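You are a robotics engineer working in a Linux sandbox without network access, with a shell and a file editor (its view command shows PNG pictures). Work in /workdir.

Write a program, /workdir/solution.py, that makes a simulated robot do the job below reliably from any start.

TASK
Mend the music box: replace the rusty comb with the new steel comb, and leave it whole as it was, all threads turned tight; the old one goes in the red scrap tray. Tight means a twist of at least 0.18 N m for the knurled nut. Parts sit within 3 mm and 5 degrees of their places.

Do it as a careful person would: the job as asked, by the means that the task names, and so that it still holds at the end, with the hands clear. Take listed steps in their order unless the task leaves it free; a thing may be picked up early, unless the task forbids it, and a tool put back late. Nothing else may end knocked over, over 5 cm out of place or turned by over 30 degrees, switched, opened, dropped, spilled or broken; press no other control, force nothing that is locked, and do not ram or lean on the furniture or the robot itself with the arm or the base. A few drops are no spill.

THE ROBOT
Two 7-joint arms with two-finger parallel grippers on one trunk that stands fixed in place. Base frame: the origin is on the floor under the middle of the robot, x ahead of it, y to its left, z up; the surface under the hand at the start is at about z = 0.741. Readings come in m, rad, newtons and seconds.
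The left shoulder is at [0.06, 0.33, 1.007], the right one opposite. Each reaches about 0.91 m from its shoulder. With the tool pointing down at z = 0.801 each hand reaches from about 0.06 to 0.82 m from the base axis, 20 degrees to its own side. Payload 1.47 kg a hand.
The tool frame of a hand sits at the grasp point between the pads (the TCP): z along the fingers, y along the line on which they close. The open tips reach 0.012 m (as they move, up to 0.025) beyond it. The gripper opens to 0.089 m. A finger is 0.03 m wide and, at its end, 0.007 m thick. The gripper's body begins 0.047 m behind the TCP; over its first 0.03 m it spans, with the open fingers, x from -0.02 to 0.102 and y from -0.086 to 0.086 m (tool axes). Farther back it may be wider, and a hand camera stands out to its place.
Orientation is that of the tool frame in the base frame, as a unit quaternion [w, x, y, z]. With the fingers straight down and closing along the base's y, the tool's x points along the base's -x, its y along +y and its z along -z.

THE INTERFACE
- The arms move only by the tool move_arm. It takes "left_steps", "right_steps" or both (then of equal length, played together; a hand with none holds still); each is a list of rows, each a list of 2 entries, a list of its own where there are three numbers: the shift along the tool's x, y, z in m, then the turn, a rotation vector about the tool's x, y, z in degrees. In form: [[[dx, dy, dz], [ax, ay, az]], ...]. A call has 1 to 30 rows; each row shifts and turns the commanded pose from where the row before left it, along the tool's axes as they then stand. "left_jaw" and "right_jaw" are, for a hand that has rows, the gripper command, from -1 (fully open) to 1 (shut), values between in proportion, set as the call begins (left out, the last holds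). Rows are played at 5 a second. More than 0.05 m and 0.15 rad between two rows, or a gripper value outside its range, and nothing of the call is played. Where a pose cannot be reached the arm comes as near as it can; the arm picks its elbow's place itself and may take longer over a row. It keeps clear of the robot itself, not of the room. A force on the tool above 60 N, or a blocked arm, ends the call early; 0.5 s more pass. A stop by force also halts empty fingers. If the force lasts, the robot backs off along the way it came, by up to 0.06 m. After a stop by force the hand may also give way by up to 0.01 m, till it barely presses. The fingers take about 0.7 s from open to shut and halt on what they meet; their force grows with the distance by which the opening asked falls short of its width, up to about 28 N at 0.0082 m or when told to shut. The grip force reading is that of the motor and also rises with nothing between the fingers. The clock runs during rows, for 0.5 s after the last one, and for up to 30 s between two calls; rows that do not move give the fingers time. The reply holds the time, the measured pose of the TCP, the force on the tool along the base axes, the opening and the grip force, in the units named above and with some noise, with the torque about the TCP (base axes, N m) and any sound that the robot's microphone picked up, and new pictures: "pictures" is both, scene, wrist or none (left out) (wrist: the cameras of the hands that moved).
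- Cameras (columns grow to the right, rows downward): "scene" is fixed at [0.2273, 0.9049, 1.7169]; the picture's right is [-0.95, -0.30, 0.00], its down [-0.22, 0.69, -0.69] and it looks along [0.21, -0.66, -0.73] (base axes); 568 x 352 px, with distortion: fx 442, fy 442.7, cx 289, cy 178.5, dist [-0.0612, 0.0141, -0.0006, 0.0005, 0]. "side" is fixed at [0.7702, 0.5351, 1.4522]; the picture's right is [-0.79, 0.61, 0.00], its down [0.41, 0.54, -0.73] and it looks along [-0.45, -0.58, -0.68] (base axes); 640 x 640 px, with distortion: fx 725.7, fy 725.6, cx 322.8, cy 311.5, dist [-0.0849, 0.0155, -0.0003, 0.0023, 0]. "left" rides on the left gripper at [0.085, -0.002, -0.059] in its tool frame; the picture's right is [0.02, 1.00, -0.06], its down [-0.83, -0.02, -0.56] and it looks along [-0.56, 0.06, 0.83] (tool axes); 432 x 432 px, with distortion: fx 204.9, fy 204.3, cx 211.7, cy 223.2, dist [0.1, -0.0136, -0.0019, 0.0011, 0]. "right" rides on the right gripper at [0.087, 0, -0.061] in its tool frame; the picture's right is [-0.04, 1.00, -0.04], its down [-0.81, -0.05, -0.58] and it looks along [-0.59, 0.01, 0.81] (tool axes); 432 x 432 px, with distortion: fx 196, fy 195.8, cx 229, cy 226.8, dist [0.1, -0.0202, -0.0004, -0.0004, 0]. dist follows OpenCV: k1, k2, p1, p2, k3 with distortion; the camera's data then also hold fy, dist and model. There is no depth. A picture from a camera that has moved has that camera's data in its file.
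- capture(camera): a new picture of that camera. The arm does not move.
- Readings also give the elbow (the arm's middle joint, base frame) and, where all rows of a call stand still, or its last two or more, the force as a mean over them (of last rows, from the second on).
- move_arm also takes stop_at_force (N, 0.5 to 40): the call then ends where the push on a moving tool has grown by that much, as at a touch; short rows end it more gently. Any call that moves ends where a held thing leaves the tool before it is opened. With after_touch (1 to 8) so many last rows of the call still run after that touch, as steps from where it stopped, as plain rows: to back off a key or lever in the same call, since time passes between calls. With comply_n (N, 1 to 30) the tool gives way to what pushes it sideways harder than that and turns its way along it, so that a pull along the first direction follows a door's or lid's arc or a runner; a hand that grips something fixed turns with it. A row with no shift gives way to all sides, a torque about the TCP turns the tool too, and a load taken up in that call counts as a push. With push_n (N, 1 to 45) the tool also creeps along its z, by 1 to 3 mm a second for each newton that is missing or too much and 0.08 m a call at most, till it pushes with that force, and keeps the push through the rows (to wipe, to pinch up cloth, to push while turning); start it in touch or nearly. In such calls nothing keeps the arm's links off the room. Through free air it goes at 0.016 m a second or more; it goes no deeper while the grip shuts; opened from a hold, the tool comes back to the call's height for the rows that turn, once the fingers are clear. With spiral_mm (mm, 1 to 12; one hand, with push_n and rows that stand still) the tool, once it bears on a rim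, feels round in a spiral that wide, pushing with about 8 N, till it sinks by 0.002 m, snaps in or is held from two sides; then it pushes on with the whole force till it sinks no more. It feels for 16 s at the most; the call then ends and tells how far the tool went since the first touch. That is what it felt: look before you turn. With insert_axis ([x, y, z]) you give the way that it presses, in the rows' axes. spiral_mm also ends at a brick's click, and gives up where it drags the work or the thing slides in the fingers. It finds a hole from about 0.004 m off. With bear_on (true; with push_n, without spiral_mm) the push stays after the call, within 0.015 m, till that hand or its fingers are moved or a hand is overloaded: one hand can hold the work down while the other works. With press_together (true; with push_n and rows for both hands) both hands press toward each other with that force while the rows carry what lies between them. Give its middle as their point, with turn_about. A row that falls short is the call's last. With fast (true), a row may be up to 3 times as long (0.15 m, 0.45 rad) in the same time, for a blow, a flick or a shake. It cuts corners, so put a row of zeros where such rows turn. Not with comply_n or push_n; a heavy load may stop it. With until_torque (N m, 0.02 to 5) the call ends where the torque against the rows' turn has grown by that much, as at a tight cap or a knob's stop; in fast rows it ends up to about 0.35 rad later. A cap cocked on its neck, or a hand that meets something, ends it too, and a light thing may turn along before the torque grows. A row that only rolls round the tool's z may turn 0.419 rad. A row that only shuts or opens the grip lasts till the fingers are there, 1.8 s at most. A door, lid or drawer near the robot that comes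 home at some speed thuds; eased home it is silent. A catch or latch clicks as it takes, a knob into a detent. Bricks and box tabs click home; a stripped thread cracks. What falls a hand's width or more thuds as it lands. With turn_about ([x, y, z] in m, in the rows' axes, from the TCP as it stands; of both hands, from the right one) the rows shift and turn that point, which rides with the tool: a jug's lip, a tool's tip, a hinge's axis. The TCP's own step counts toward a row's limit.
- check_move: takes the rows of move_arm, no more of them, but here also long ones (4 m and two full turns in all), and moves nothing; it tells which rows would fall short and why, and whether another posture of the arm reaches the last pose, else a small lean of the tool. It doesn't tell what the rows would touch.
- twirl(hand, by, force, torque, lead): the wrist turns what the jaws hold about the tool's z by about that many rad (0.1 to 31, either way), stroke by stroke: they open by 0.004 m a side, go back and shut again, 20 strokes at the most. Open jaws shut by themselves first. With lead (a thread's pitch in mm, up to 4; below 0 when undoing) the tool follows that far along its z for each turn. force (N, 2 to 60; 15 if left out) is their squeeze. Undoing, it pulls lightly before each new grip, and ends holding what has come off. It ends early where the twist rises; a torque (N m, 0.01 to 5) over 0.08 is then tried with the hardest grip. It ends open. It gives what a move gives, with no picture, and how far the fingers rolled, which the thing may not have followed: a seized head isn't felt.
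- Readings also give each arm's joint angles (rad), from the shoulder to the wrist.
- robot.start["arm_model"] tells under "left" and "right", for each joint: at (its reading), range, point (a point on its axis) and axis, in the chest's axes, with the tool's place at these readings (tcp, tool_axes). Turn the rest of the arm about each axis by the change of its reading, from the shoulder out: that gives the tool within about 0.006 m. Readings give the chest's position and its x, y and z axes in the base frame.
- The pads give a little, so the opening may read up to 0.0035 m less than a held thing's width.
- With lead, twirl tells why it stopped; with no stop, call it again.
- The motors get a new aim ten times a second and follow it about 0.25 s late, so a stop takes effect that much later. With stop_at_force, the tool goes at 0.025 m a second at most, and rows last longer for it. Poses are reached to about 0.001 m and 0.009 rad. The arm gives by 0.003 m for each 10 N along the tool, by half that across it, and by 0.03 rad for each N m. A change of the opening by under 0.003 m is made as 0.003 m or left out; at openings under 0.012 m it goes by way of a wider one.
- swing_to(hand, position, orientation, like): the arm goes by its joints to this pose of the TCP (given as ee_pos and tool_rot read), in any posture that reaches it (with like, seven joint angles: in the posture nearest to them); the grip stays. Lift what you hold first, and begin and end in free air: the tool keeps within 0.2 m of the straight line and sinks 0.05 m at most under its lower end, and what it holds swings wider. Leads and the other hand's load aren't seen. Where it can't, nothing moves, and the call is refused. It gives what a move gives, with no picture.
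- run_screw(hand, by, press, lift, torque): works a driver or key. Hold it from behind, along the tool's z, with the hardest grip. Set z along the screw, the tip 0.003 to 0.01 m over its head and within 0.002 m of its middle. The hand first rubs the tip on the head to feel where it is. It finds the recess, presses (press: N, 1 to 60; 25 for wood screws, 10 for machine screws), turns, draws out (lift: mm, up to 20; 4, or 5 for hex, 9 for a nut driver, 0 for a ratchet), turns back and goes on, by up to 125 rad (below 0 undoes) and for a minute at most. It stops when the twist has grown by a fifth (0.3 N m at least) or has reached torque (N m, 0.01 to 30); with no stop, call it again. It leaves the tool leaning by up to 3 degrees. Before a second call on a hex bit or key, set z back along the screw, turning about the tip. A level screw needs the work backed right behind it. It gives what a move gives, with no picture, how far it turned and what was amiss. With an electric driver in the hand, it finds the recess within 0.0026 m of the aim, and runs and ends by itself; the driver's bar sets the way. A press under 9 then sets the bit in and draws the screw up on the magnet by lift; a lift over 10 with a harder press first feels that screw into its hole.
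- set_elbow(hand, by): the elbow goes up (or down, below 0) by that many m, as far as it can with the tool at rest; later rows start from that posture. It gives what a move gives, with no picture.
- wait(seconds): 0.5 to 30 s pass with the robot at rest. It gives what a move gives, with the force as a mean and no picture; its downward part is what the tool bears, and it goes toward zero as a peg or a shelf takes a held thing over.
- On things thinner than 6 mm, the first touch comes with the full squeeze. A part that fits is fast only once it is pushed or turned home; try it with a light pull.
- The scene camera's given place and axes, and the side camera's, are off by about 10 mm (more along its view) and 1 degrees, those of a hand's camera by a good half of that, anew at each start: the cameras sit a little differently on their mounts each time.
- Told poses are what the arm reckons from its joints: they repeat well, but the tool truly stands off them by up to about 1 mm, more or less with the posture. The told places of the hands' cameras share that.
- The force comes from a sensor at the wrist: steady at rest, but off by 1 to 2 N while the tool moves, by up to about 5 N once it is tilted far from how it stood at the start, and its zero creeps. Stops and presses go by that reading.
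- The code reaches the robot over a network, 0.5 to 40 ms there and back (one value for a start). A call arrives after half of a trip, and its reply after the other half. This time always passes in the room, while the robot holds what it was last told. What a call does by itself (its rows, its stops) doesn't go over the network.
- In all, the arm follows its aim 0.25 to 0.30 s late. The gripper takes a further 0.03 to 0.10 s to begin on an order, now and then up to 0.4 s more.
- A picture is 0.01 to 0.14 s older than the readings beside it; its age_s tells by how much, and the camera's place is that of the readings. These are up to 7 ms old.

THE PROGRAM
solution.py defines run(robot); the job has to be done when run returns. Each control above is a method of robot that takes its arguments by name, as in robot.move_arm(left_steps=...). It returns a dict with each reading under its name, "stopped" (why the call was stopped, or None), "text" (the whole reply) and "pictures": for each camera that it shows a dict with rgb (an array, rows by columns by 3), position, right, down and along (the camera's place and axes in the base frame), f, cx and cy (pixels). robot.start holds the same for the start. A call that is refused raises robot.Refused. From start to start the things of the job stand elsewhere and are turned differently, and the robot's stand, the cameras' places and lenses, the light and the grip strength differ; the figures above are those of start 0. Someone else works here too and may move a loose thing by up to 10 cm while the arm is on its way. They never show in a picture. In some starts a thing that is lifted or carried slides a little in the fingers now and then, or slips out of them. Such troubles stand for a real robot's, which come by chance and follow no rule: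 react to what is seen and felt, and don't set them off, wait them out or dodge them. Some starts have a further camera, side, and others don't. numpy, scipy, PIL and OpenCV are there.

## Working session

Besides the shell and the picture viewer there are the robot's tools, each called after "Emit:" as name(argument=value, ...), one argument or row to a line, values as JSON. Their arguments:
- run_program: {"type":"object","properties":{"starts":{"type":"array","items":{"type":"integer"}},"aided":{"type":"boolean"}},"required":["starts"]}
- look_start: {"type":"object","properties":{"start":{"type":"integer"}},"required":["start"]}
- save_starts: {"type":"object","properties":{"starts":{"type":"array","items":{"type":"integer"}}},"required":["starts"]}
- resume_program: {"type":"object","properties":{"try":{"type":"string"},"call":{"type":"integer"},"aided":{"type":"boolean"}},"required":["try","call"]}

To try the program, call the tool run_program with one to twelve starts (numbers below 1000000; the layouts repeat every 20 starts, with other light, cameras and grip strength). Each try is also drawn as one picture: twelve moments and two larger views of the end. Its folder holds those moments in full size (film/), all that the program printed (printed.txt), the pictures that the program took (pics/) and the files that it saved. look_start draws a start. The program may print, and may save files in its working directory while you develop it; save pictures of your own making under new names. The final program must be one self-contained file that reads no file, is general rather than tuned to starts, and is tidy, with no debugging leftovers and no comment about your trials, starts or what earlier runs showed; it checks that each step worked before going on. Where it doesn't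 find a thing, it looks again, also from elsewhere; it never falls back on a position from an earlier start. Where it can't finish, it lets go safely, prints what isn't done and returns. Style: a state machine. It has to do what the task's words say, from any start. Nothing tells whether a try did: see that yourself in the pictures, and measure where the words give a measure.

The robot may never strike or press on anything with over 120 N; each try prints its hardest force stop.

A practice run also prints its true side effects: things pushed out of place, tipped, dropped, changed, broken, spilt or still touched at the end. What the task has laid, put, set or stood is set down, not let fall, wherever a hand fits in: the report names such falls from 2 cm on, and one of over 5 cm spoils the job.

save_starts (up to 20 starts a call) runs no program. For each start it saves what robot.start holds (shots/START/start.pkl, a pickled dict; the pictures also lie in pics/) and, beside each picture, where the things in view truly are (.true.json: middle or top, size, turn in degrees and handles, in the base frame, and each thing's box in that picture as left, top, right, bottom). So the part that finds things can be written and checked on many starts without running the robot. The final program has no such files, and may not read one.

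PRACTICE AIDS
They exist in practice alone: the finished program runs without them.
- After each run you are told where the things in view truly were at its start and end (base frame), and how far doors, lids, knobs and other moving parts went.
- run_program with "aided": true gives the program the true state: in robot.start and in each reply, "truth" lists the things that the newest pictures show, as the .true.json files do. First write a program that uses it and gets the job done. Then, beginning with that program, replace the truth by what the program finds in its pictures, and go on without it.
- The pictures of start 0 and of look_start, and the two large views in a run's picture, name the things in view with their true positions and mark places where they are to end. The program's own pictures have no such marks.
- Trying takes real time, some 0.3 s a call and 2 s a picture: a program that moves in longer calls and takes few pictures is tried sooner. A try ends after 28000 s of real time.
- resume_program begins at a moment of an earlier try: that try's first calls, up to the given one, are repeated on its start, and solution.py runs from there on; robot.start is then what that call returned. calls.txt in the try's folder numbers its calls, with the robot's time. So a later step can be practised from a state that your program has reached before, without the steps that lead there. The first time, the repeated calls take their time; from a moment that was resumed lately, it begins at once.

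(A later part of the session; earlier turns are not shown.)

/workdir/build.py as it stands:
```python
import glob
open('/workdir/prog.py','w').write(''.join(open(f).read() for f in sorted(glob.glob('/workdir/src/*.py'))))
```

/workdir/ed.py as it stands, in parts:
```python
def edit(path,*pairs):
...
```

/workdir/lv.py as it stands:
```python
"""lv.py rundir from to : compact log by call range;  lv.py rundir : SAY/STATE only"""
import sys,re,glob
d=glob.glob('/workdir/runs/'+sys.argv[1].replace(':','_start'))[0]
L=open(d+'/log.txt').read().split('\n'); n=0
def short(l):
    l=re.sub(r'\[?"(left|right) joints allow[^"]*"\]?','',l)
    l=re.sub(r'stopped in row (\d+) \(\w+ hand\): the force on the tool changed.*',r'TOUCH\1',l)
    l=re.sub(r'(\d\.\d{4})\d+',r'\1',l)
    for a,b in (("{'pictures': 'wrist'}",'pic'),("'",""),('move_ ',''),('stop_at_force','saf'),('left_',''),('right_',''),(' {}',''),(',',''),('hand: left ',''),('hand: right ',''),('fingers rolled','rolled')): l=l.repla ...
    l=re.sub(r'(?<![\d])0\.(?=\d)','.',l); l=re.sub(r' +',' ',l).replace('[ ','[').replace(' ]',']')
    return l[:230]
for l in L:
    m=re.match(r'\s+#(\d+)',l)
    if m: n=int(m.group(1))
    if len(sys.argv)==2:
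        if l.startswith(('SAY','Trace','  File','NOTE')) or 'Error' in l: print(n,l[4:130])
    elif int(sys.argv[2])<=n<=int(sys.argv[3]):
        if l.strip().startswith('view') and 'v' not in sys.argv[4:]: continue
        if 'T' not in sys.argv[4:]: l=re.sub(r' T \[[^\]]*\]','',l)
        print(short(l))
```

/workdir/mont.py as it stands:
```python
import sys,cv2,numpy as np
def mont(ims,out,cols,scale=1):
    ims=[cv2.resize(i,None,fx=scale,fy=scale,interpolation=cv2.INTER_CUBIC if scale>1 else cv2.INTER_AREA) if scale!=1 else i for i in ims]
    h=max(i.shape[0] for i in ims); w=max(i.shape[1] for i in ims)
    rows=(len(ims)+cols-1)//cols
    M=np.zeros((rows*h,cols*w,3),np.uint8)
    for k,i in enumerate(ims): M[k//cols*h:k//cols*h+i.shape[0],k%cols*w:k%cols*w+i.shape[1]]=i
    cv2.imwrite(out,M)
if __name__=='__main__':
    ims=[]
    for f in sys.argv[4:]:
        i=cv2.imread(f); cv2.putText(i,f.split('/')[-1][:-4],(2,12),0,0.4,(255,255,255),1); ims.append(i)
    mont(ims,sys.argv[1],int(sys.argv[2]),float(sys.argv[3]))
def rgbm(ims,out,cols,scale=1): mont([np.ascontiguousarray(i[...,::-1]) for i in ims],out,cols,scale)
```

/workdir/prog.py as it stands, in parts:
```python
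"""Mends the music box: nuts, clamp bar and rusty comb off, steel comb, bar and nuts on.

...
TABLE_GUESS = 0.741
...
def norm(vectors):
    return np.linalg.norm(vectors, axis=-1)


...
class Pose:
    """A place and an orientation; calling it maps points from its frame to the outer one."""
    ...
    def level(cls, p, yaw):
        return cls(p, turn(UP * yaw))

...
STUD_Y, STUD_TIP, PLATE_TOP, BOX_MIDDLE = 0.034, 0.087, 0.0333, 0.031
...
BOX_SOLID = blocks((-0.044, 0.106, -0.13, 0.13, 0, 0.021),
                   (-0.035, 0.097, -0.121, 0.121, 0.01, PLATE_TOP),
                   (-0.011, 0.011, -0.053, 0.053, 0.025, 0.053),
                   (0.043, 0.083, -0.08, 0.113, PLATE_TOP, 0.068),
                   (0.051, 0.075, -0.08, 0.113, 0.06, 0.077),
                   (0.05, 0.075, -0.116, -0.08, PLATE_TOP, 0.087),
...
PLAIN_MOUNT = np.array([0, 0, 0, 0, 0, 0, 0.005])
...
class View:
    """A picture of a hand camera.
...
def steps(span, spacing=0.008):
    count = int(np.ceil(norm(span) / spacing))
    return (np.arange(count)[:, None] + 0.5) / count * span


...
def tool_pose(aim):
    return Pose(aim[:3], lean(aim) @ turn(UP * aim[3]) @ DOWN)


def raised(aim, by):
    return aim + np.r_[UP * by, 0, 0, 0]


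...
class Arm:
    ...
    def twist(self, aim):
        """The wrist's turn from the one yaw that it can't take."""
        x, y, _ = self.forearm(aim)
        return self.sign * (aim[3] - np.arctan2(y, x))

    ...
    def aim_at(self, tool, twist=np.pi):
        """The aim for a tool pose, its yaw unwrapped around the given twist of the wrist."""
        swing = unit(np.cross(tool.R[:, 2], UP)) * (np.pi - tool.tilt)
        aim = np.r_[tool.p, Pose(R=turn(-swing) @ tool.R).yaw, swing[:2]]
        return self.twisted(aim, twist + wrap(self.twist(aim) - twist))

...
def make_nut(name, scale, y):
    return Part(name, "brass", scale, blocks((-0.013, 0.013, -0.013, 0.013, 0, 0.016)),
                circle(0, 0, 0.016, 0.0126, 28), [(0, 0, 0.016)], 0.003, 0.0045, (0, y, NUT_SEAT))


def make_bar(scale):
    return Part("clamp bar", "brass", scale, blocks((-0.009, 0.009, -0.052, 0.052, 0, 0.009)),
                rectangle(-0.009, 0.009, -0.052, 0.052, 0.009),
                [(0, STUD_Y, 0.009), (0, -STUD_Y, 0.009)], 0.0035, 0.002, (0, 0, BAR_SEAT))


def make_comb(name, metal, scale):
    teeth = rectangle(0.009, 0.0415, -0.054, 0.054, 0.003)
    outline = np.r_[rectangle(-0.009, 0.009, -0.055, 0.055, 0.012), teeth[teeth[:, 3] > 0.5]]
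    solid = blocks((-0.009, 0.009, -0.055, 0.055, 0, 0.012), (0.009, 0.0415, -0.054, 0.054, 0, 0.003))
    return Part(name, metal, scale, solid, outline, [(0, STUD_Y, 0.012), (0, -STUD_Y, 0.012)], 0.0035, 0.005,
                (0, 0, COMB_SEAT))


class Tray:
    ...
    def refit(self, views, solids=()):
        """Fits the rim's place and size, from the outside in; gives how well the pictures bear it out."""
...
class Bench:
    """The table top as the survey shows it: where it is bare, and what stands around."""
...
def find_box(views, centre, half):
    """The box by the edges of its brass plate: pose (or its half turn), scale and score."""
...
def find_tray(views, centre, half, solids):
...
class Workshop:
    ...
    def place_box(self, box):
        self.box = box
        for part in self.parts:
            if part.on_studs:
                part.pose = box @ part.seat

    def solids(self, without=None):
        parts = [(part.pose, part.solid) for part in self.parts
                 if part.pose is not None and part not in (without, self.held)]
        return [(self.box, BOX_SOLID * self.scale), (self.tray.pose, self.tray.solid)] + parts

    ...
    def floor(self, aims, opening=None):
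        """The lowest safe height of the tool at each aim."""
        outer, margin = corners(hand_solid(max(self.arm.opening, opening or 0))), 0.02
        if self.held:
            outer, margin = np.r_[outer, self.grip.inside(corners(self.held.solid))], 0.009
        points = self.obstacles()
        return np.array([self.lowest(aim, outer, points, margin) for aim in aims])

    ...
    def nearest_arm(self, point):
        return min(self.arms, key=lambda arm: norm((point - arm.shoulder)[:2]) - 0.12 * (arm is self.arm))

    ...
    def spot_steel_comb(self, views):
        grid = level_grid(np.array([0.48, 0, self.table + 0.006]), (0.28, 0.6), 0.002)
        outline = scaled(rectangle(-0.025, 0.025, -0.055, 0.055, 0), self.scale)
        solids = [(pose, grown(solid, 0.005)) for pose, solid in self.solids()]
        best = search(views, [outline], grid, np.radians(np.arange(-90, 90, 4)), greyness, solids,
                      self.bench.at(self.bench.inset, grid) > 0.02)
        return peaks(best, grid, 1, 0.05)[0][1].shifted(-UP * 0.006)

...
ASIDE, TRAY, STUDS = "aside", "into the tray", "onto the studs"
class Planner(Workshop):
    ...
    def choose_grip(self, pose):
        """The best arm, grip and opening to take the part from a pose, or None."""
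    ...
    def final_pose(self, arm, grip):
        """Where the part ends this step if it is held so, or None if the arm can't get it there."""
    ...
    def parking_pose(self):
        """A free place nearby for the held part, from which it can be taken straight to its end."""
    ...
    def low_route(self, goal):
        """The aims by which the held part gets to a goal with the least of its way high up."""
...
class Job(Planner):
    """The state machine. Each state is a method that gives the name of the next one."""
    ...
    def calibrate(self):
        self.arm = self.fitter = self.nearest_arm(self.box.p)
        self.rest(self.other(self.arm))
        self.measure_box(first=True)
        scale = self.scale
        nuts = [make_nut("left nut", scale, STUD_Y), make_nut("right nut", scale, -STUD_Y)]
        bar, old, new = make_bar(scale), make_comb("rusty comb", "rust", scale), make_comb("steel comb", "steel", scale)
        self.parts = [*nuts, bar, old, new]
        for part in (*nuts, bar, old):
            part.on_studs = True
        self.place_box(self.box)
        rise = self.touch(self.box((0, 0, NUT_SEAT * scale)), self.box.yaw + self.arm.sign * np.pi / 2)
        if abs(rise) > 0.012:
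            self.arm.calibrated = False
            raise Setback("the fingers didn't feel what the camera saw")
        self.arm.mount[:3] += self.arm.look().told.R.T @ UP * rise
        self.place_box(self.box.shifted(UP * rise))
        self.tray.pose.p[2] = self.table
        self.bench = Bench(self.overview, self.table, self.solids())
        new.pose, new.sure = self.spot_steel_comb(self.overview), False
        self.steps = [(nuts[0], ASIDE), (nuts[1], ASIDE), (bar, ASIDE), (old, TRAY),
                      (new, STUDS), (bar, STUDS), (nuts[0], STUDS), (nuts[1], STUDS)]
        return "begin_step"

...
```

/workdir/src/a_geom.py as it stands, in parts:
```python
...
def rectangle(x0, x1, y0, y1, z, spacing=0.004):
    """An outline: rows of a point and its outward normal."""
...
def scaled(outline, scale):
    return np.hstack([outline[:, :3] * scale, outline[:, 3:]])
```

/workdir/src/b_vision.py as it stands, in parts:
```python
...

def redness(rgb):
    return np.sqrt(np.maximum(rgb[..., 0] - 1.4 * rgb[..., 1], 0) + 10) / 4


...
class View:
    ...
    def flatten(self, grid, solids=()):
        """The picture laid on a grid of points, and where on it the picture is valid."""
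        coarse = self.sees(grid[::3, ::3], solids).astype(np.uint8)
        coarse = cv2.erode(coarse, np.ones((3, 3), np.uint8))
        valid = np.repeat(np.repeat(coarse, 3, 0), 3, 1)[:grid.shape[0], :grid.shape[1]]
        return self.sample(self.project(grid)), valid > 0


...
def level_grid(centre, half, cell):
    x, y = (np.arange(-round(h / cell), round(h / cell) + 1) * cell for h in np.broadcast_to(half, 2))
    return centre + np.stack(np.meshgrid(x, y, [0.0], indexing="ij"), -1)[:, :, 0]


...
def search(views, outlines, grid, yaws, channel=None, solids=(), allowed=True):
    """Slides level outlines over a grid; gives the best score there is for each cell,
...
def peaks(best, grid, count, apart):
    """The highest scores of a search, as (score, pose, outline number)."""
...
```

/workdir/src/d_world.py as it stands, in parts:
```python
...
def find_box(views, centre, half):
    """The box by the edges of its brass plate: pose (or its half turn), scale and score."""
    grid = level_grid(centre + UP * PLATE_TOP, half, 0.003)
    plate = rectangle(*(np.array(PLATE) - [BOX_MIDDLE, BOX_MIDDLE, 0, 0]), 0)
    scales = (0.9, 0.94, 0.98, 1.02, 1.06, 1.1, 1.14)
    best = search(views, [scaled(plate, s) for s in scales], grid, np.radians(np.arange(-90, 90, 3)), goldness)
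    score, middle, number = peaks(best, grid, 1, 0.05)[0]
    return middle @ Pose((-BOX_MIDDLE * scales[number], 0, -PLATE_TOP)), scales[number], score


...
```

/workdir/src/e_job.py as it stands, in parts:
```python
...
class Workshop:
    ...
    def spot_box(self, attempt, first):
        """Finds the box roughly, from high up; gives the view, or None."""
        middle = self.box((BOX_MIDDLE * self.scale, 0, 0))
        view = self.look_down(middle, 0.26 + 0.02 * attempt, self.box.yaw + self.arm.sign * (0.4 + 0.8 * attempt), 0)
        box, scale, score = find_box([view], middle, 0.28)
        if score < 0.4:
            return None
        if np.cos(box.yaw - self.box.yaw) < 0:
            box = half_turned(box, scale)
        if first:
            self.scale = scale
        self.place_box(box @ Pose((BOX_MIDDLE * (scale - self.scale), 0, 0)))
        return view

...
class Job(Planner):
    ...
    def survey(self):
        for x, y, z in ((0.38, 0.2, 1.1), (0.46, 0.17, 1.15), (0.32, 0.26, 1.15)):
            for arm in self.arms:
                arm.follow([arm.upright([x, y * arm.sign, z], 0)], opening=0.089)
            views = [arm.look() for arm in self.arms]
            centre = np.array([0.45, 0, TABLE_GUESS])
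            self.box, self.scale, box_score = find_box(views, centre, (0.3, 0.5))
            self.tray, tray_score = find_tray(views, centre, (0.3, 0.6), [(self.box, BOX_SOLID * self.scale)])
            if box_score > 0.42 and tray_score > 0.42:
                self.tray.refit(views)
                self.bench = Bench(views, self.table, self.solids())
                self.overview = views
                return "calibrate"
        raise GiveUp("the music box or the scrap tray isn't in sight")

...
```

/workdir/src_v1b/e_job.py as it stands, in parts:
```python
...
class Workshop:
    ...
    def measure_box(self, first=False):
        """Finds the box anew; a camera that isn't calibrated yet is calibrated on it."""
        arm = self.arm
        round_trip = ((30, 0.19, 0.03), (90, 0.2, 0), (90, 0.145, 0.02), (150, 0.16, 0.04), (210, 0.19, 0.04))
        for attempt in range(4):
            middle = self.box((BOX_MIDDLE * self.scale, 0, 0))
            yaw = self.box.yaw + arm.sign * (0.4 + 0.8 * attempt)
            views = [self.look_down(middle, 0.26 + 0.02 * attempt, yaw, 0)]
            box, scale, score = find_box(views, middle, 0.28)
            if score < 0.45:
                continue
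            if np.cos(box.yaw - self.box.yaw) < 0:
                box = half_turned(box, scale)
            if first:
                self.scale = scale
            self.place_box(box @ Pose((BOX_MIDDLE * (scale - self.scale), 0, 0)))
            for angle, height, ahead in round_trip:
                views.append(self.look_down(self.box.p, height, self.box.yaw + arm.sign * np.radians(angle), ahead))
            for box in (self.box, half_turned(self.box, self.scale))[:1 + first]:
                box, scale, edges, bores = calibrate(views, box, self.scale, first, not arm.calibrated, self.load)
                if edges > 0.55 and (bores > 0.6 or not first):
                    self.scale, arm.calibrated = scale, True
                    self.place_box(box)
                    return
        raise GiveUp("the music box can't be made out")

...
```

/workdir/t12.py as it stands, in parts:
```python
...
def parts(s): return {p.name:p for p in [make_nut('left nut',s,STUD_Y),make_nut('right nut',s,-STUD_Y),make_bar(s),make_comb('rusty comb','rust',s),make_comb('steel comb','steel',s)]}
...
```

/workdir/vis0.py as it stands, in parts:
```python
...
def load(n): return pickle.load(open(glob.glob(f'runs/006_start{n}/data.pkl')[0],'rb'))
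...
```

```bash
cd /workdir && python3 build.py && cat vis0.py | head -40; ls shots/10 shots/10/pics; python3 - <<'E'
import json
for t in json.load(open('/workdir/shots/10/pics/000_scene.true.json')): print(t)
E
python3 lv.py 012:10 0 14
```

```text
import numpy as np, cv2, pickle, glob
from scipy.spatial.transform import Rotation as Rot
np.set_printoptions(precision=4,suppress=True,linewidth=200)
class View:
    def __init__(s,pic,p=None,R=None):
        s.rgb=pic['rgb']; s.K=(pic['f'],pic.get('fy',pic['f']),pic['cx'],pic['cy']); s.dist=np.array(pic['dist'])
        s.c=np.array(pic['position']); A=np.array([pic['right'],pic['down'],pic['along']]).T
        U,_,Vt=np.linalg.svd(A); s.A=U@Vt; s.p=p; s.R=R
    def project(s,P):
        Q=(P-s.c)@s.A; z=np.maximum(Q[...,2],1e-3); x=Q[...,0]/z; y=Q[...,1]/z
        k1,k2,p1,p2,k3=s.dist; r2=np.minimum(x*x+y*y,3.0); g=1+r2*(k1+r2*(k2+r2*k3))
        return np.stack([s.K[0]*(x*g+2*p1*x*y+p2*(r2+2*x*x))+s.K[2],s.K[1]*(y*g+p1*(r2+2*y*y)+2*p2*x*y)+s.K[3]],-1)
    def top(s,c,yaw,half,res):
        u=np.arange(-half[0],half[0],res); v=np.arange(-half[1],half[1],res)
        U,V=np.meshgrid(u,v); f=np.array([np.cos(yaw),np.sin(yaw),0]); l=np.array([-f[1],f[0],0])
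        uv=s.project(c-V[...,None]*f-U[...,None]*l).astype(np.float32)
        return cv2.remap(s.rgb,uv[...,0],uv[...,1],cv2.INTER_CUBIC)
def load(n): return pickle.load(open(glob.glob(f'runs/006_start{n}/data.pkl')[0],'rb'))
S=[21,22,23,25,26,27,28,31,32,36,38,39]
def truth(D):
    T={}
    for d in D[:10]:
        for t in d.get('truth',[]):
            if 'centre' in t: T.setdefault(t['name'],{})[tuple(t['centre'])]=t
    box=list(T['cylinder music box'].values())[0]; nuts=[np.array(k) for k in T['knurled nut']][:2]
    return dict(box=box,nuts=nuts,s=box['size'][0]/0.26,z0=box['foot_top_z'][0],b=np.radians(box['yaw']+90),m=(nuts[0]+nuts[1])/2,T=T)
shots/10:
pics
start.pkl

shots/10/pics:
000_left.json
000_left.png
000_left.true.json
000_right.json
000_right.png
000_right.true.json
000_scene.json
000_scene.png
000_scene.true.json
000_side.json
000_side.png
000_side.true.json
time_s
things
STATE survey call 0 t 0 grip None
 #1 1.7 l n3 {jaw: -1.0} p [.3795 .2001 1.1006] F [.5 .2 .4] w .0888 j [1.2 -.6 -.6 -2.4] 
 #2 4.0 r n9 {jaw: -1.0} p [.3792 -.1997 1.1002] F [-.1 -.1 .3] w .0888 j [-1.7 .7 2.4 -2.3] 
 #3 4.8 l n1 pic p [.3794 .2 1.1004] F [.18 -.35 .45] w .0888 j [1.2 -.6 -.6 -2.4] 
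 #4 5.6 r n1 pic p [.3797 -.1998 1.0998] F [.02 .07 .13] w .0888 j [-1.7 .7 2.4 -2.3] 
 #5 8.1 l n4 {jaw: -1.0} p [.4604 .1692 1.151] F [.4 .4 .0] w .0888 j [1.3 -.2 -.8 -2.6] 
 #6 9.4 r n4 {jaw: -1.0} p [.4601 -.1703 1.1507] F [.2 .1 .1] w .0888 j [-1.5 .3 2.1 -2.6] 
 #7 10.2 l n1 pic p [.4599 .1696 1.1505] F [.19 .13 .03] w .0888 j [1.3 -.2 -.8 -2.6] 
 #8 11.0 r n1 pic p [.4597 -.17 1.1503] F [-.14 .13 .03] w .0888 j [-1.5 .3 2.1 -2.6] 
 #9 13.8 l n6 {jaw: -1.0} p [.3195 .2598 1.1504] F [.8 -.5 .1] w .0888 j [1.1 -.8 -.5 -2.4] 
 #10 15.7 r n6 {jaw: -1.0} p [.3199 -.2599 1.15] F [-.1 -.1 .6] w .0888 j [-1.8 .9 2.6 -2.3] 
 #11 16.5 l n1 pic p [.3199 .2598 1.1501] F [.37 .2 .33] w .0888 j [1.1 -.8 -.5 -2.4] 
 #12 17.3 r n1 pic p [.32 -.2598 1.1498] F [.04 .09 .33] w .0888 j [-1.8 .9 2.6 -2.3] 
 fit [11 12] n138 h0 [.5174 -.2988 .741] yaw 5.1 tilt .0 d [0. -0. 0.] e .86 h .00
STATE calibrate call 12 t 17.3 grip None
 #13 19.3 r n2 p [.32 -.2598 1.1498] F [.04 .13 .32] w .0888 j [-1.8 .9 2.6 -2.3] 
 #14 22.9 r n15 p [.2998 -.4196 1.0404] F [-.2 .2 .2] w .0888 j [-2.3 1.2 2.5 -2.1] 
```

```bash
cd /workdir && cat > sv_data.py <<'E'
"""survey data set: list of (label, [pics dicts], truth box dict)"""
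import pickle,glob,json,os,numpy as np
from scipy.spatial.transform import Rotation
out=[]
def tr(things):
    return [t for t in things or [] if t['name']=='cylinder music box' and 'centre' in t]
T={}
for n in range(20):
    st=pickle.load(open(f'shots/{n}/start.pkl','rb'))
    for c in ('scene','side','left','right'):
        f=f'shots/{n}/pics/000_{c}.true.json'
        if os.path.exists(f) and tr(json.load(open(f))['things']): T[n]=tr(json.load(open(f))['things'])[0]
    ds=[]
    for h in('left','right'):
        w,x,y,z=st[h+'_tool_rot']; ds.append(dict(pic=st['pictures'][h],p=np.array(st[h+'_ee_pos']),R=Rotation.from_quat([x,y,z,w]).as_matrix(),w=st[h+'_grip_width']))
    out.append((f'start{n}',ds,T[n]))
for d in sorted(glob.glob('runs/006_*')):
    D=pickle.load(open(d+'/data.pkl','rb')); ds=[x for x in D if x['tag']=='survey']; out.append((d[5:],ds,tr(sum([x['truth'] for x in ds],[]))[0]))
for d in sorted(glob.glob('runs/011_*')+glob.glob('runs/012_*')):
    D=pickle.load(open(d+'/views.pkl','rb')); ds=[x for x in D if x['state']=='survey']
    t=tr(sum([x['truth'] or [] for x in ds],[]))[0]
    for k in range(0,len(ds),2): out.append((d[5:]+'.%d'%k,ds[k:k+2],t))
    ds=[x for x in D if x['state']=='calibrate'][:1]; out.append((d[5:]+'.spot',ds,(tr(ds[0]['truth']) or [t])[0]))
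for o in out:
    for x in o[1]: x.pop('truth',None)
pickle.dump(out,open('sv.pkl','wb')); print(len(out))
for l,d,t in out[:20]: print(l,t)
E
python3 sv_data.py | cut -c1-200
```

```text
82
start0 {'name': 'cylinder music box', 'centre': [0.435, 0.052, 0.787], 'size': [0.276, 0.159, 0.092], 'yaw': -74.0, 'tilt': 0, 'foot_top_z': [0.741, 0.833], 'box': [253, 27, 457, 193]}
start1 {'name': 'cylinder music box', 'centre': [0.357, 0.003, 0.785], 'size': [0.26, 0.15, 0.087], 'yaw': -106.0, 'tilt': 0, 'foot_top_z': [0.742, 0.829], 'box': [352, -7, 437, 39]}
start2 {'name': 'cylinder music box', 'centre': [0.547, -0.004, 0.789], 'size': [0.246, 0.142, 0.082], 'yaw': -60.0, 'tilt': 0, 'foot_top_z': [0.747, 0.83], 'box': [237, 176, 395, 293]}
start3 {'name': 'cylinder music box', 'centre': [0.485, 0.034, 0.791], 'size': [0.28, 0.161, 0.094], 'yaw': -88.0, 'tilt': 0, 'foot_top_z': [0.744, 0.838], 'box': [239, 173, 391, 257]}
start4 {'name': 'cylinder music box', 'centre': [0.395, 0.055, 0.782], 'size': [0.268, 0.155, 0.09], 'yaw': -57.0, 'tilt': 0, 'foot_top_z': [0.737, 0.826], 'box': [261, 13, 439, 189]}
start5 {'name': 'cylinder music box', 'centre': [0.417, -0.021, 0.783], 'size': [0.275, 0.159, 0.092], 'yaw': -25.0, 'tilt': 0, 'foot_top_z': [0.737, 0.829], 'box': [245, 62, 425, 247]}
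start6 {'name': 'cylinder music box', 'centre': [0.313, 0.06, 0.772], 'size': [0.253, 0.146, 0.085], 'yaw': -91.0, 'tilt': 0, 'foot_top_z': [0.73, 0.815], 'box': [286, -7, 447, 126]}
start7 {'name': 'cylinder music box', 'centre': [0.442, 0.107, 0.785], 'size': [0.268, 0.155, 0.09], 'yaw': -69.0, 'tilt': 0, 'foot_top_z': [0.74, 0.83], 'box': [225, 94, 402, 234]}
start8 {'name': 'cylinder music box', 'centre': [0.417, 0.135, 0.793], 'size': [0.273, 0.157, 0.091], 'yaw': -94.0, 'tilt': 0, 'foot_top_z': [0.748, 0.839], 'box': [236, 104, 434, 210]}
start9 {'name': 'cylinder music box', 'centre': [0.555, -0.046, 0.782], 'size': [0.277, 0.16, 0.093], 'yaw': -95.0, 'tilt': 0, 'foot_top_z': [0.735, 0.828], 'box': [232, 188, 396, 277]}
start10 {'name': 'cylinder music box', 'centre': [0.562, -0.005, 0.775], 'size': [0.252, 0.146, 0.084], 'yaw': -88.0, 'tilt': 0, 'foot_top_z': [0.733, 0.818], 'box': [288, 97, 441, 202]}
start11 {'name': 'cylinder music box', 'centre': [0.552, -0.121, 0.785], 'size': [0.269, 0.155, 0.09], 'yaw': -138.0, 'tilt': 0, 'foot_top_z': [0.74, 0.83], 'box': [185, 131, 315, 264]}
start12 {'name': 'cylinder music box', 'centre': [0.57, 0.129, 0.783], 'size': [0.266, 0.154, 0.089], 'yaw': -111.0, 'tilt': 0, 'foot_top_z': [0.739, 0.828], 'box': [245, 161, 424, 278]}
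start13 {'name': 'cylinder music box', 'centre': [0.503, 0.115, 0.775], 'size': [0.258, 0.149, 0.086], 'yaw': -117.0, 'tilt': 0, 'foot_top_z': [0.731, 0.818], 'box': [242, 115, 378, 225]}
start14 {'name': 'cylinder music box', 'centre': [0.459, -0.033, 0.781], 'size': [0.268, 0.155, 0.09], 'yaw': -105.0, 'tilt': 0, 'foot_top_z': [0.736, 0.826], 'box': [219, 88, 399, 216]}
start15 {'name': 'cylinder music box', 'centre': [0.464, -0.072, 0.776], 'size': [0.247, 0.142, 0.082], 'yaw': -114.0, 'tilt': 0, 'foot_top_z': [0.734, 0.817], 'box': [225, 70, 414, 225]}
start16 {'name': 'cylinder music box', 'centre': [0.592, 0.078, 0.794], 'size': [0.276, 0.159, 0.092], 'yaw': -89.0, 'tilt': 0, 'foot_top_z': [0.748, 0.84], 'box': [255, 184, 408, 267]}
start17 {'name': 'cylinder music box', 'centre': [0.549, -0.006, 0.788], 'size': [0.275, 0.158, 0.092], 'yaw': -103.0, 'tilt': 0, 'foot_top_z': [0.742, 0.833], 'box': [235, 157, 432, 276]}
start18 {'name': 'cylinder music box', 'centre': [0.45, 0.129, 0.79], 'size': [0.259, 0.15, 0.087], 'yaw': -50.0, 'tilt': 0, 'foot_top_z': [0.746, 0.833], 'box': [208, 61, 399, 242]}
start19 {'name': 'cylinder music box', 'centre': [0.449, 0.187, 0.775], 'size': [0.255, 0.147, 0.085], 'yaw': -84.0, 'tilt': 0, 'foot_top_z': [0.733, 0.818], 'box': [270, 98, 429, 200]}
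```

```bash
cd /workdir && cat > t13.py <<'E'
import pickle,sys,time,numpy as np,cv2
from prog import *
from mont import rgbm
D=pickle.load(open('sv.pkl','rb'))
def mk(d): return View(d['pic'],PLAIN_MOUNT.copy(),Pose(d['p'],d['R']),d['w'])
if __name__=='__main__':
  out=[]
  for l,ds,t in D:
    V=[mk(d) for d in ds]; c=np.array(t['centre']); 
    box,s,sc=find_box(V,np.array([.45,0,TABLE_GUESS]),(.3,.5)) if len(V)>1 else find_box(V,np.r_[c[:2],TABLE_GUESS],.28)
    e=norm((box((BOX_MIDDLE*s,0,0))-c)[:2]); a=(np.degrees(box.yaw)-t['yaw']+0)%180-90
    out.append('%s %.0f %.0f %.2f %.2f%s'%(l.replace('_start',':'),e*1e3,a,s-t['size'][0]/.26,sc,' BAD' if e>.03 or abs(a)>8 else ''))
  print(' | '.join(out))
E
python3 t13.py
```

```text
start0 2 -1 -0.00 0.52 | start1 12 1 -0.10 0.58 | start2 7 0 -0.01 0.58 | start3 16 1 -0.06 0.58 | start4 13 0 -0.05 0.56 | start5 4 -2 0.00 0.74 | start6 355 -11 -0.07 0.48 BAD | start7 3 0 -0.01 0.71 | start8 3 -2 0.01 0.52 | start9 3 -1 -0.01 0.69 | start10 10 1 -0.03 0.41 | start11 10 0 -0.05 0.60 | start12 9 0 -0.04 0.52 | start13 8 0 -0.01 0.60 | start14 11 0 0.03 0.59 | start15 10 0 -0.05 0.64 | start16 17 -1 0.04 0.51 | start17 20 1 -0.12 0.47 | start18 4 -1 -0.02 0.71 | start19 254 -3 0.04 0.41 BAD | 006:21 7 -2 -0.02 0.60 | 006:22 7 0 -0.01 0.60 | 006:23 2 1 -0.02 0.65 | 006:25 7 1 -0.04 0.44 | 006:26 11 1 -0.03 0.75 | 006:27 3 0 -0.01 0.61 | 006:28 7 1 -0.03 0.63 | 006:31 6 0 -0.01 0.59 | 006:32 17 0 -0.00 0.63 | 006:36 6 -1 0.04 0.66 | 006:38 4 -1 0.02 0.76 | 006:39 6 0 -0.08 0.69 | 011:0.0 4 -1 -0.00 0.47 | 011:0.spot 3 2 -0.00 0.71 | 011:21.0 7 -2 -0.02 0.61 | 011:21.spot 12 -2 -0.02 0.64 | 011:22.0 7 0 -0.01 0.58 | 011:22.spot 3 0 -0.01 0.66 | 011:23.0 2 1 -0.02 0.65 | 011:23.spot 6 -2 0.02 0.70 | 011:25.0 7 1 -0.04 0.44 | 011:25.spot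 8 1 0.00 0.74 | 011:26.0 11 1 -0.03 0.75 | 011:26.spot 9 1 -0.03 0.74 | 011:27.0 3 0 -0.01 0.61 | 011:27.spot 6 0 -0.01 0.67 | 011:31.0 6 0 -0.01 0.58 | 011:31.spot 3 0 0.03 0.66 | 011:32.0 17 0 -0.00 0.63 | 011:32.spot 12 0 -0.00 0.76 | 011:36.0 6 -1 0.04 0.65 | 011:36.spot 3 -1 0.04 0.74 | 011:38.0 4 -1 0.02 0.76 | 011:38.spot 3 -1 0.02 0.74 | 011:39.0 6 0 -0.08 0.67 | 011:39.spot 4 0 -0.04 0.76 | 012:1.0 4 1 -0.02 0.61 | 012:1.spot 4 -2 -0.02 0.66 | 012:10.0 7 1 -0.03 0.38 | 012:10.2 12 1 0.01 0.36 | 012:10.4 483 -8 -0.07 0.54 BAD | 012:10.spot 163 67 -0.07 0.27 BAD | 012:13.0 8 0 -0.05 0.62 | 012:13.spot 7 0 -0.01 0.68 | 012:14.0 24 0 -0.09 0.57 | 012:14.spot 22 0 -0.13 0.63 | 012:15.0 6 0 -0.01 0.67 | 012:15.spot 3 0 -0.05 0.72 | 012:17.0 18 1 0.08 0.43 | 012:17.spot 3 -2 0.04 0.63 | 012:2.0 7 0 -0.01 0.53 | 012:2.spot 3 0 -0.01 0.73 | 012:3.0 8 1 -0.06 0.58 | 012:3.spot 19 1 -0.14 0.62 | 012:4.0 4 0 -0.01 0.56 | 012:4.spot 3 0 -0.01 0.70 | 012:5.0 4 1 0.00 0.67 | 012:5.spot 6 1 0.00 0.72 | 012:8.0 6 -2 -0.03 0.63 | 012:8.spot 21 1 -0.11 0.63 | 012:9.0 4 -1 -0.01 0.62 | 012:9.spot 4 -1 0.03 0.70
```

```bash
cd /workdir && cat > t14.py <<'E'
from t13 import *
ims=[]
for l,ds,t in D:
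    if l in sys.argv[1:]:
        for d in ds:
            v=mk(d); g=level_grid(np.r_[t['centre'][:2],TABLE_GUESS+PLATE_TOP],(.2,.25),.002); rgb,val=v.flatten(g); rgb=rgb*val[...,None]
            r=np.log((rgb[...,1]+12)/(rgb[...,2]+12))
            ims+=[rgb[::-1,::-1].astype(np.uint8),cv2.applyColorMap(np.uint8(np.clip(r*128,0,255)),cv2.COLORMAP_JET)[::-1,::-1,::-1]]
rgbm(ims,'v/a.png',4,1)
E
python3 t14.py 012_start10.0 012_start10.2 012_start9.0 011_start31.0 011_start36.0
```

```text
(no output)
```

View /workdir/v/a.png

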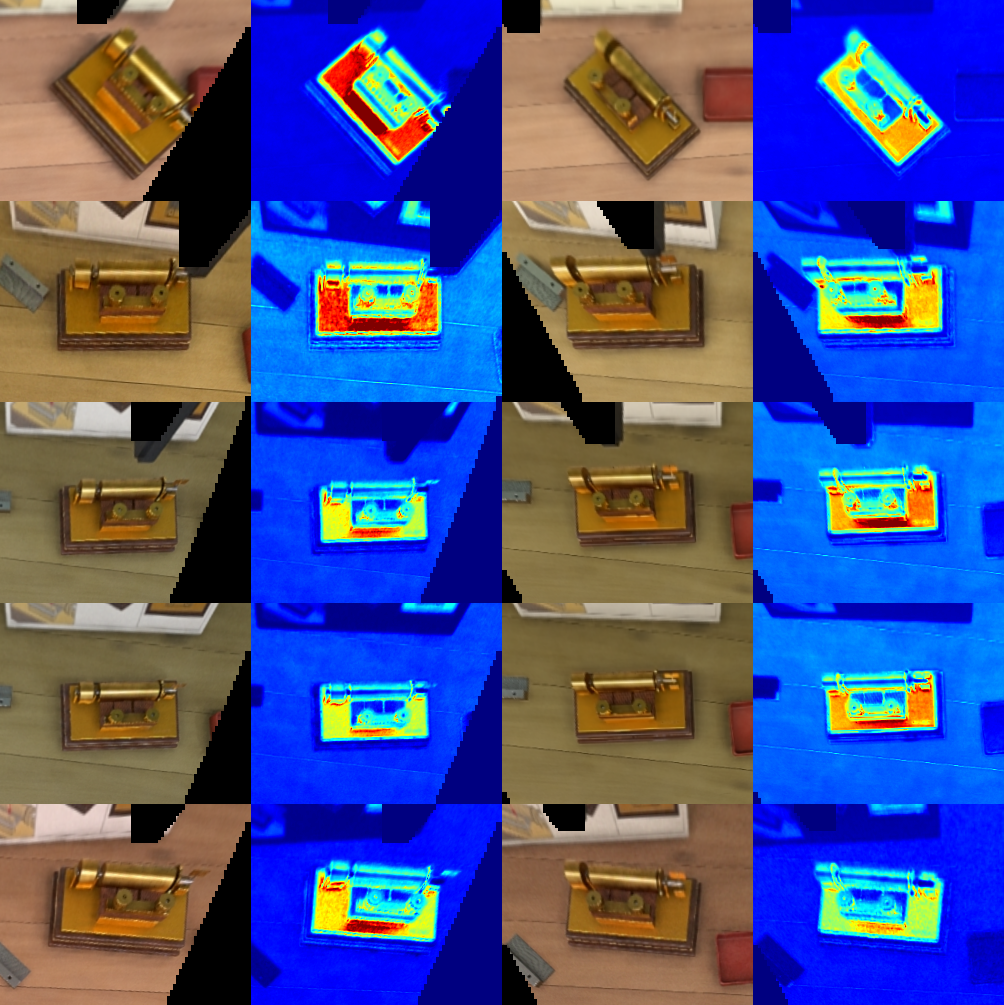

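```bash
cd /workdir && cat > t15.py <<'E'
from t13 import *
def yellowness(rgb): return np.log((rgb[..., 1] + 12) / (rgb[..., 2] + 12))
def fb(views, centre, half, ch):
    grid = level_grid(centre + UP * PLATE_TOP, half, 0.003)
    plate = rectangle(*(np.array(PLATE) - [BOX_MIDDLE, BOX_MIDDLE, 0, 0]), 0)
    scales = (0.9, 0.94, 0.98, 1.02, 1.06, 1.1, 1.14)
    brass = False
    for view in views:
        rgb, valid = view.flatten(grid)
        y=yellowness(rgb)
        brass = brass | valid & (y > np.median(y[valid]) + 0.3)
    fill=cv2.blur(np.float32(brass),(41,41))
    best = search(views, [scaled(plate, s) for s in scales], grid, np.radians(np.arange(-90, 90, 3)), ch)
    res=[]
    for score, middle, number in peaks(best, grid, 3, 0.1):
        at=np.unravel_index(norm(grid-middle.p).argmin(),fill.shape)
        res.append((middle,scales[number],score,fill[at]))
    return res
out=[]
for l,ds,t in D:
    if l.startswith('006'): continue
    V=[mk(d) for d in ds]; c=np.array(t['centre']); 
    res=fb(V,np.array([.45,0,TABLE_GUESS]),(.3,.5),yellowness) if len(V)>1 else fb(V,np.r_[c[:2],TABLE_GUESS],.28,yellowness)
    m,s,sc,f=res[0]
    e=norm((m.p-c)[:2]); a=(np.degrees(m.yaw)-t['yaw']+0)%180-90
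    out.append('%s %.0f %.0f %.2f %.2f/%.1f (%.2f/%.1f)%s'%(l.replace('_start',':')[2:],e*1e3,a,s-t['size'][0]/.26,sc,f,res[1][2],res[1][3],' BAD' if e>.03 or abs(a)>8 else ''))
print(' | '.join(out).replace('0.','.'))
E
python3 t15.py
```

```text
art0 4 -1 -.00 .70/.4 (.35/.1) | art1 7 1 -.06 .61/.5 (.32/.0) | art2 6 0 -.01 .80/.8 (.37/.5) | art3 6 1 .06 .65/.7 (.30/.6) | art4 3 -3 -.01 .53/.6 (.38/.0) | art5 3 -2 .00 .77/.9 (.32/.2) | art6 1 1 .05 .44/.5 (.28/.3) | art7 5 0 .03 .73/.9 (.33/.0) | art8 3 -2 .05 .70/.8 (.30/.7) | art9 9 -1 -.05 .63/.8 (.31/.6) | art10 6 4 .05 .64/.7 (.31/.5) | art11 5 0 .03 .75/.9 (.35/.7) | art12 0 0 -.00 .74/.9 (.33/.6) | art13 7 0 -.01 .65/.9 (.41/.0) | art14 11 0 .03 .74/.7 (.33/.5) | art15 1 0 .03 .76/.9 (.38/.2) | art16 9 -1 .04 .69/1.0 (.30/.7) | art17 9 1 .04 .72/.9 (.36/.0) | art18 9 -1 .02 .69/.9 (.44/.5) | art19 2 -3 -.04 .61/.7 (.31/.0) | 1:.0 2 -1 -.00 .73/.4 (.34/.2) | 1:.spot 3 -1 -.00 .77/.2 (.34/.0) | 1:21.0 7 -2 .02 .73/.8 (.33/.1) | 1:21.spot 12 -2 .02 .80/.6 (.37/.5) | 1:22.0 6 0 .03 .65/.9 (.40/.0) | 1:22.spot 3 0 .03 .80/.6 (.34/.1) | 1:23.0 10 -2 .02 .77/.8 (.35/.7) | 1:23.spot 6 -2 .02 .80/.7 (.40/.5) | 1:25.0 4 1 .00 .71/.8 (.34/.2) | 1:25.spot 7 1 .00 .78/.6 (.36/.4) | 1:26.0 10 1 -.03 .76/.7 (.34/.6) | 1:26.spot 9 1 .01 .84/.7 (.33/.5) | 1:27.0 5 0 -.01 .69/.7 (.40/.0) | 1:27.spot 6 0 .03 .76/.5 (.34/.5) | 1:31.0 9 0 -.01 .80/1.0 (.35/.6) | 1:31.spot 6 0 .03 .84/.7 (.36/.6) | 1:32.0 16 0 .04 .74/.8 (.36/.0) | 1:32.spot 12 0 -.00 .83/.6 (.37/.5) | 1:36.0 5 -1 -.00 .73/.9 (.30/.7) | 1:36.spot 4 -1 .04 .81/.7 (.41/.1) | 1:38.0 0 -1 -.02 .76/.7 (.34/.0) | 1:38.spot 3 -1 .02 .83/.6 (.36/.4) | 1:39.0 4 0 -.04 .80/.8 (.33/.2) | 1:39.spot 4 0 -.04 .83/.7 (.34/.1) | 2:1.0 7 -2 .02 .71/.7 (.34/.0) | 2:1.spot 3 1 .02 .79/.5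 (.39/.0) | 2:1.0 11 1 -.07 .56/.8 (.34/.0) | 2:1.2 16 1 -.03 .53/.8 (.30/.0) | 2:1.4 485 -8 .01 .52/.0 (.51/.9) BAD | 2:1.spot 150 67 -.07 .25/.0 (.17/.0) BAD | 2:13.0 7 0 -.01 .73/.9 (.40/.0) | 2:13.spot 4 0 -.01 .82/.7 (.33/.4) | 2:14.0 11 0 -.01 .72/.7 (.38/.0) | 2:14.spot 8 0 -.01 .76/.5 (.35/.1) | 2:15.0 4 0 .03 .70/.9 (.38/.2) | 2:15.spot 7 0 -.01 .81/.6 (.33/.4) | 2:17.0 9 1 .00 .72/.9 (.36/.0) | 2:17.spot 3 1 .08 .75/.6 (.39/.5) | 2:2.0 8 0 -.01 .80/.8 (.36/.5) | 2:2.spot 3 0 -.01 .81/.6 (.37/.4) | 2:3.0 6 1 .06 .67/.6 (.31/.6) | 2:3.spot 3 1 .02 .74/.5 (.35/.4) | 2:4.0 5 0 -.01 .66/.6 (.34/.0) | 2:4.spot 3 0 -.01 .78/.4 (.36/.0) | 2:5.0 4 -2 .00 .75/.9 (.33/.7) | 2:5.spot 3 1 .04 .74/.7 (.36/.4) | 2:8.0 7 -2 .01 .69/.8 (.33/.4) | 2:8.spot 7 -2 .05 .78/.7 (.38/.5) | 2:9.0 6 -1 .03 .65/.9 (.31/.7) | 2:9.spot 4 -1 .03 .80/.7 (.35/.5)
```

```bash
cd /workdir && python3 - <<'E'
from ed import edit
edit('b_vision.py',('def redness(rgb):','''def yellowness(rgb):
    return np.log((rgb[..., 1] + 12) / (rgb[..., 2] + 12))


def redness(rgb):'''))
edit('d_world.py',('''    best = search(views, [scaled(plate, s) for s in scales], grid, np.radians(np.arange(-90, 90, 3)), goldness)
''','''    brass = False
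    for rgb, valid in (view.flatten(grid) for view in views):
        brass = brass | valid & (yellowness(rgb) > np.median(yellowness(rgb)) + 0.25)
    best = search(views, [scaled(plate, s) for s in scales], grid, np.radians(np.arange(-90, 90, 3)), yellowness,
                  allowed=cv2.blur(np.float32(brass), (41, 41)) > 0.08)
'''))
edit('e_job.py',('if score < 0.4:\n            return None','if score < 0.45:\n            return None'),('box_score > 0.42','box_score > 0.45'))
E
python3 build.py; python3 t13.py | tr '|' '\n' | awk '$5<0.6 || /BAD/'
```

```text
 start4 3 -3 -0.01 0.53 
 start6 1 1 0.05 0.44 
 012:10.0 11 1 -0.07 0.56 
 012:10.2 16 1 -0.03 0.53 
 012:10.4 11 1 -0.07 0.51 
 012:10.spot 395 -59 0.17 -1.00 BAD 
```

```bash
cd /workdir && cat > mock.py <<'E'
"""offline planner tests: builds a v2 Job from survey data + truth"""
import pickle,sys,time,json,os,numpy as np,cv2
from prog import *
np.set_printoptions(precision=3,suppress=True,linewidth=200)
SV={l:(ds,t) for l,ds,t in pickle.load(open('/workdir/sv.pkl','rb'))}
class Rob:
    Refused=ValueError
    def __init__(s,n): s.start=pickle.load(open(f'/workdir/shots/{n%20}/start.pkl','rb'))
def mk(d): return View(d['pic'],PLAIN_MOUNT.copy(),Pose(d['p'],d['R']),d['w'])
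def job_for(label):
    n=int(label.split('start')[1].split('.')[0]); ds,t=SV[label]; j=Job(Rob(n)); V=[mk(d) for d in ds]
    s=j.scale=t['size'][0]/.26; z=t['foot_top_z'][0]
    j.box=Pose.level([*t['centre'][:2],z],np.radians(t['yaw']+90))@Pose((-BOX_MIDDLE*s,0,0))
    j.tray,_=find_tray(V,np.array([.45,0,z]),(.3,.6),[(j.box,BOX_SOLID*s)]); j.tray.refit(V)
    nuts = [make_nut("left nut", s, STUD_Y), make_nut("right nut", s, -STUD_Y)]
    bar, old, new = make_bar(s), make_comb("rusty comb", "rust", s), make_comb("steel comb", "steel", s)
    j.parts=[*nuts,bar,old,new]
    for p in j.parts[:4]: p.on_studs=True
    j.place_box(j.box); j.bench=Bench(V,z,j.solids()); new.pose=j.spot_steel_comb(V)
    j.arm=j.fitter=j.nearest_arm(j.box.p)
    j.steps = [(nuts[0], ASIDE), (nuts[1], ASIDE), (bar, ASIDE), (old, TRAY),(new, STUDS), (bar, STUDS), (nuts[0], STUDS), (nuts[1], STUDS)]
    for a in j.arms: a.reply=dict(a.reply)
    return j
def put(arm,aim,w):
    arm.aim=aim; T=tool_pose(aim); x,y,z,q=Rotation.from_matrix(T.R).as_quat()
    arm.reply.update({arm.side+'_ee_pos':T.p,arm.side+'_tool_rot':[q,x,y,z],arm.side+'_grip_width':w})
LABELS=[l for l in SV if l.endswith('.0')]
E
cat > t16.py <<'E'
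from mock import *
for l in LABELS:
    j=job_for(l); o=[]; t0=time.time()
    while j.steps:
        p=j.part; plan=j.choose_grip(p.pose)
        if plan is None: o.append('NOGRIP'); break
        arm,g,w=plan; j.arm=arm; aim=arm.aim_at(p.pose@g.pose); put(arm,aim,g.width); j.held=p; j.grip=g.pose; j.choice=g
        put(arm,raised(aim,max(j.floor([aim])[0]+.003-aim[2],.012)),g.width); p.on_studs=False
        goal=j.final_pose(arm,g.pose) if j.place!=ASIDE else None; tag=''
        if goal is None: goal=j.parking_pose(); tag='P%.0f'%(norm((goal.p-p.pose.p)[:2])*100)
        a2=raised(arm.aim_at(goal@g.pose),.03); r=j.low_route(a2)
        o.append('%s%.1f%s%s'%(arm.side[0],arm.twist(aim),'c%.1f'%g.cost if g.cost else '',tag)+('v%d'%(len(r)-1) if len(r)>1 else ''))
        p.pose=goal; j.held=None; put(arm,a2,.05)
        if not tag or j.place==ASIDE: p.on_studs=j.place==STUDS; j.steps.pop(0)
        if len(o)>14: break
    print(l[9:-2],j.fitter.side[0],' '.join(o),'%.0fs'%(time.time()-t0))
E
python3 t16.py
```

```text
0 l l2.4P18v1 l2.5P10v1 l2.7P16v1 l2.7c0.2v1 l2.5 l3.0 l1.5v1 l2.4 8s
21 l l2.3P15v1 l2.1P29v1 l2.3P32v1 l2.3v1 l1.0v1 l3.2v1 l1.7v1 l2.0v1 11s
22 l l2.6P15v1 l2.6P10v1 l2.9P24v1 r1.8v1 l1.0v1 l1.7 l2.2v1 l2.2 5s
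23 l l2.1P11v1 l2.2P11v1 l2.4P14v1 r2.4v1 l1.9v1 l2.5 l2.3 l2.4 7s
25 l l3.4P11v1 l3.4P15v1 l3.7P16v1 r1.3v1 l0.5v1 l3.4 l2.2v1 l2.3 3s
26 l l2.3P16v1 l2.4P15v1 l2.6P25v1 l2.6c0.2v1 l3.6v1 l3.3 l1.6v1 l2.2 6s
27 l l2.4P15v1 l2.5P16v1 l2.7P24v1 l2.7c0.2v1 l2.2 l2.7v1 l2.1v1 l2.2v1 8s
31 l l1.8P10v1 l1.9P10v1 l1.6P18v1 r3.0v1 l2.5 l1.5 l2.0 l2.2 3s
32 l l1.9P12v1 l2.1P13v1 l1.7P20v1 l1.7v1 l2.2v1 l3.2v1 l2.1 l2.2 5s
36 l l2.2P10v1 l2.3P11v1 l2.2P15v1 r2.4v1 l4.3v1 l2.1 l2.3 l2.4 4s
38 l l2.7P15v1 l2.7P10v1 l3.0P19v1 l3.0v1 l1.5v1 l4.1 l2.4 l2.4 2s
39 l l2.2P21v1 l2.1P16v1 l2.3P13v1 l2.3v1 l0.7v1 l2.6 l2.3 l2.2v1 8s
1 l l2.3P15v1 l2.1P28v1 l2.3P19v1 l2.3v1 l4.1v1 l1.5 l1.9 l2.0v1 12s
10 l l2.3P14v1 l2.1P11v1 l2.4P21v1 r2.3v1 l1.8 l1.6 l2.1 l2.2 3s
13 l l1.9P14v1 l2.1P18v1 l1.7P9v1 r3.0v1 l2.5v1 l1.7 l1.4 l1.7v1 8s
14 l l2.2P16v1 l2.3P14v1 l2.2P27v1 r2.7v1 l1.0 l2.5v1 l1.9 l2.2 5s
15 l l2.3P15v1 l2.1P12v1 l2.1P17v1 r2.8v1 l2.0 l1.9 l2.1v1 l2.1 5s
17 l l2.3P15v1 l2.2P13v1 l2.1P25v1 r2.6v1 l3.5 l2.7v1 l1.8 l2.1 6s
2 l l2.6P14v1 l2.6P11v1 l2.9P12v1 r1.8v1 l0.9v1 l3.0 l2.2v1 l2.2 6s
3 l l2.1P10v1 l2.2P10v1 l2.4P20v1 r2.4v1 l1.9v1 l3.7 l2.3 l2.4 7s
4 l l2.8P11v1 l2.8P11v1 l3.1P20v1 l3.1v1 l1.7v1 l4.4 l2.2v1 l2.2v1 4s
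5 l l3.4P11v1 l3.4P15v1 l3.7P18v1 r1.3v1 l0.5v1 r1.4v1 r1.7 r2.2 3s
8 l l2.2P15v1 l2.3P16v1 l2.2P25v1 l2.2v1 l1.5v1 l3.2v1 l1.3v1 l2.2v1 13s
9 l l2.2P10v1 l2.1P18v1 l2.3P12v1 r2.4 l1.4 l2.5 l2.4 l2.3 4s
```

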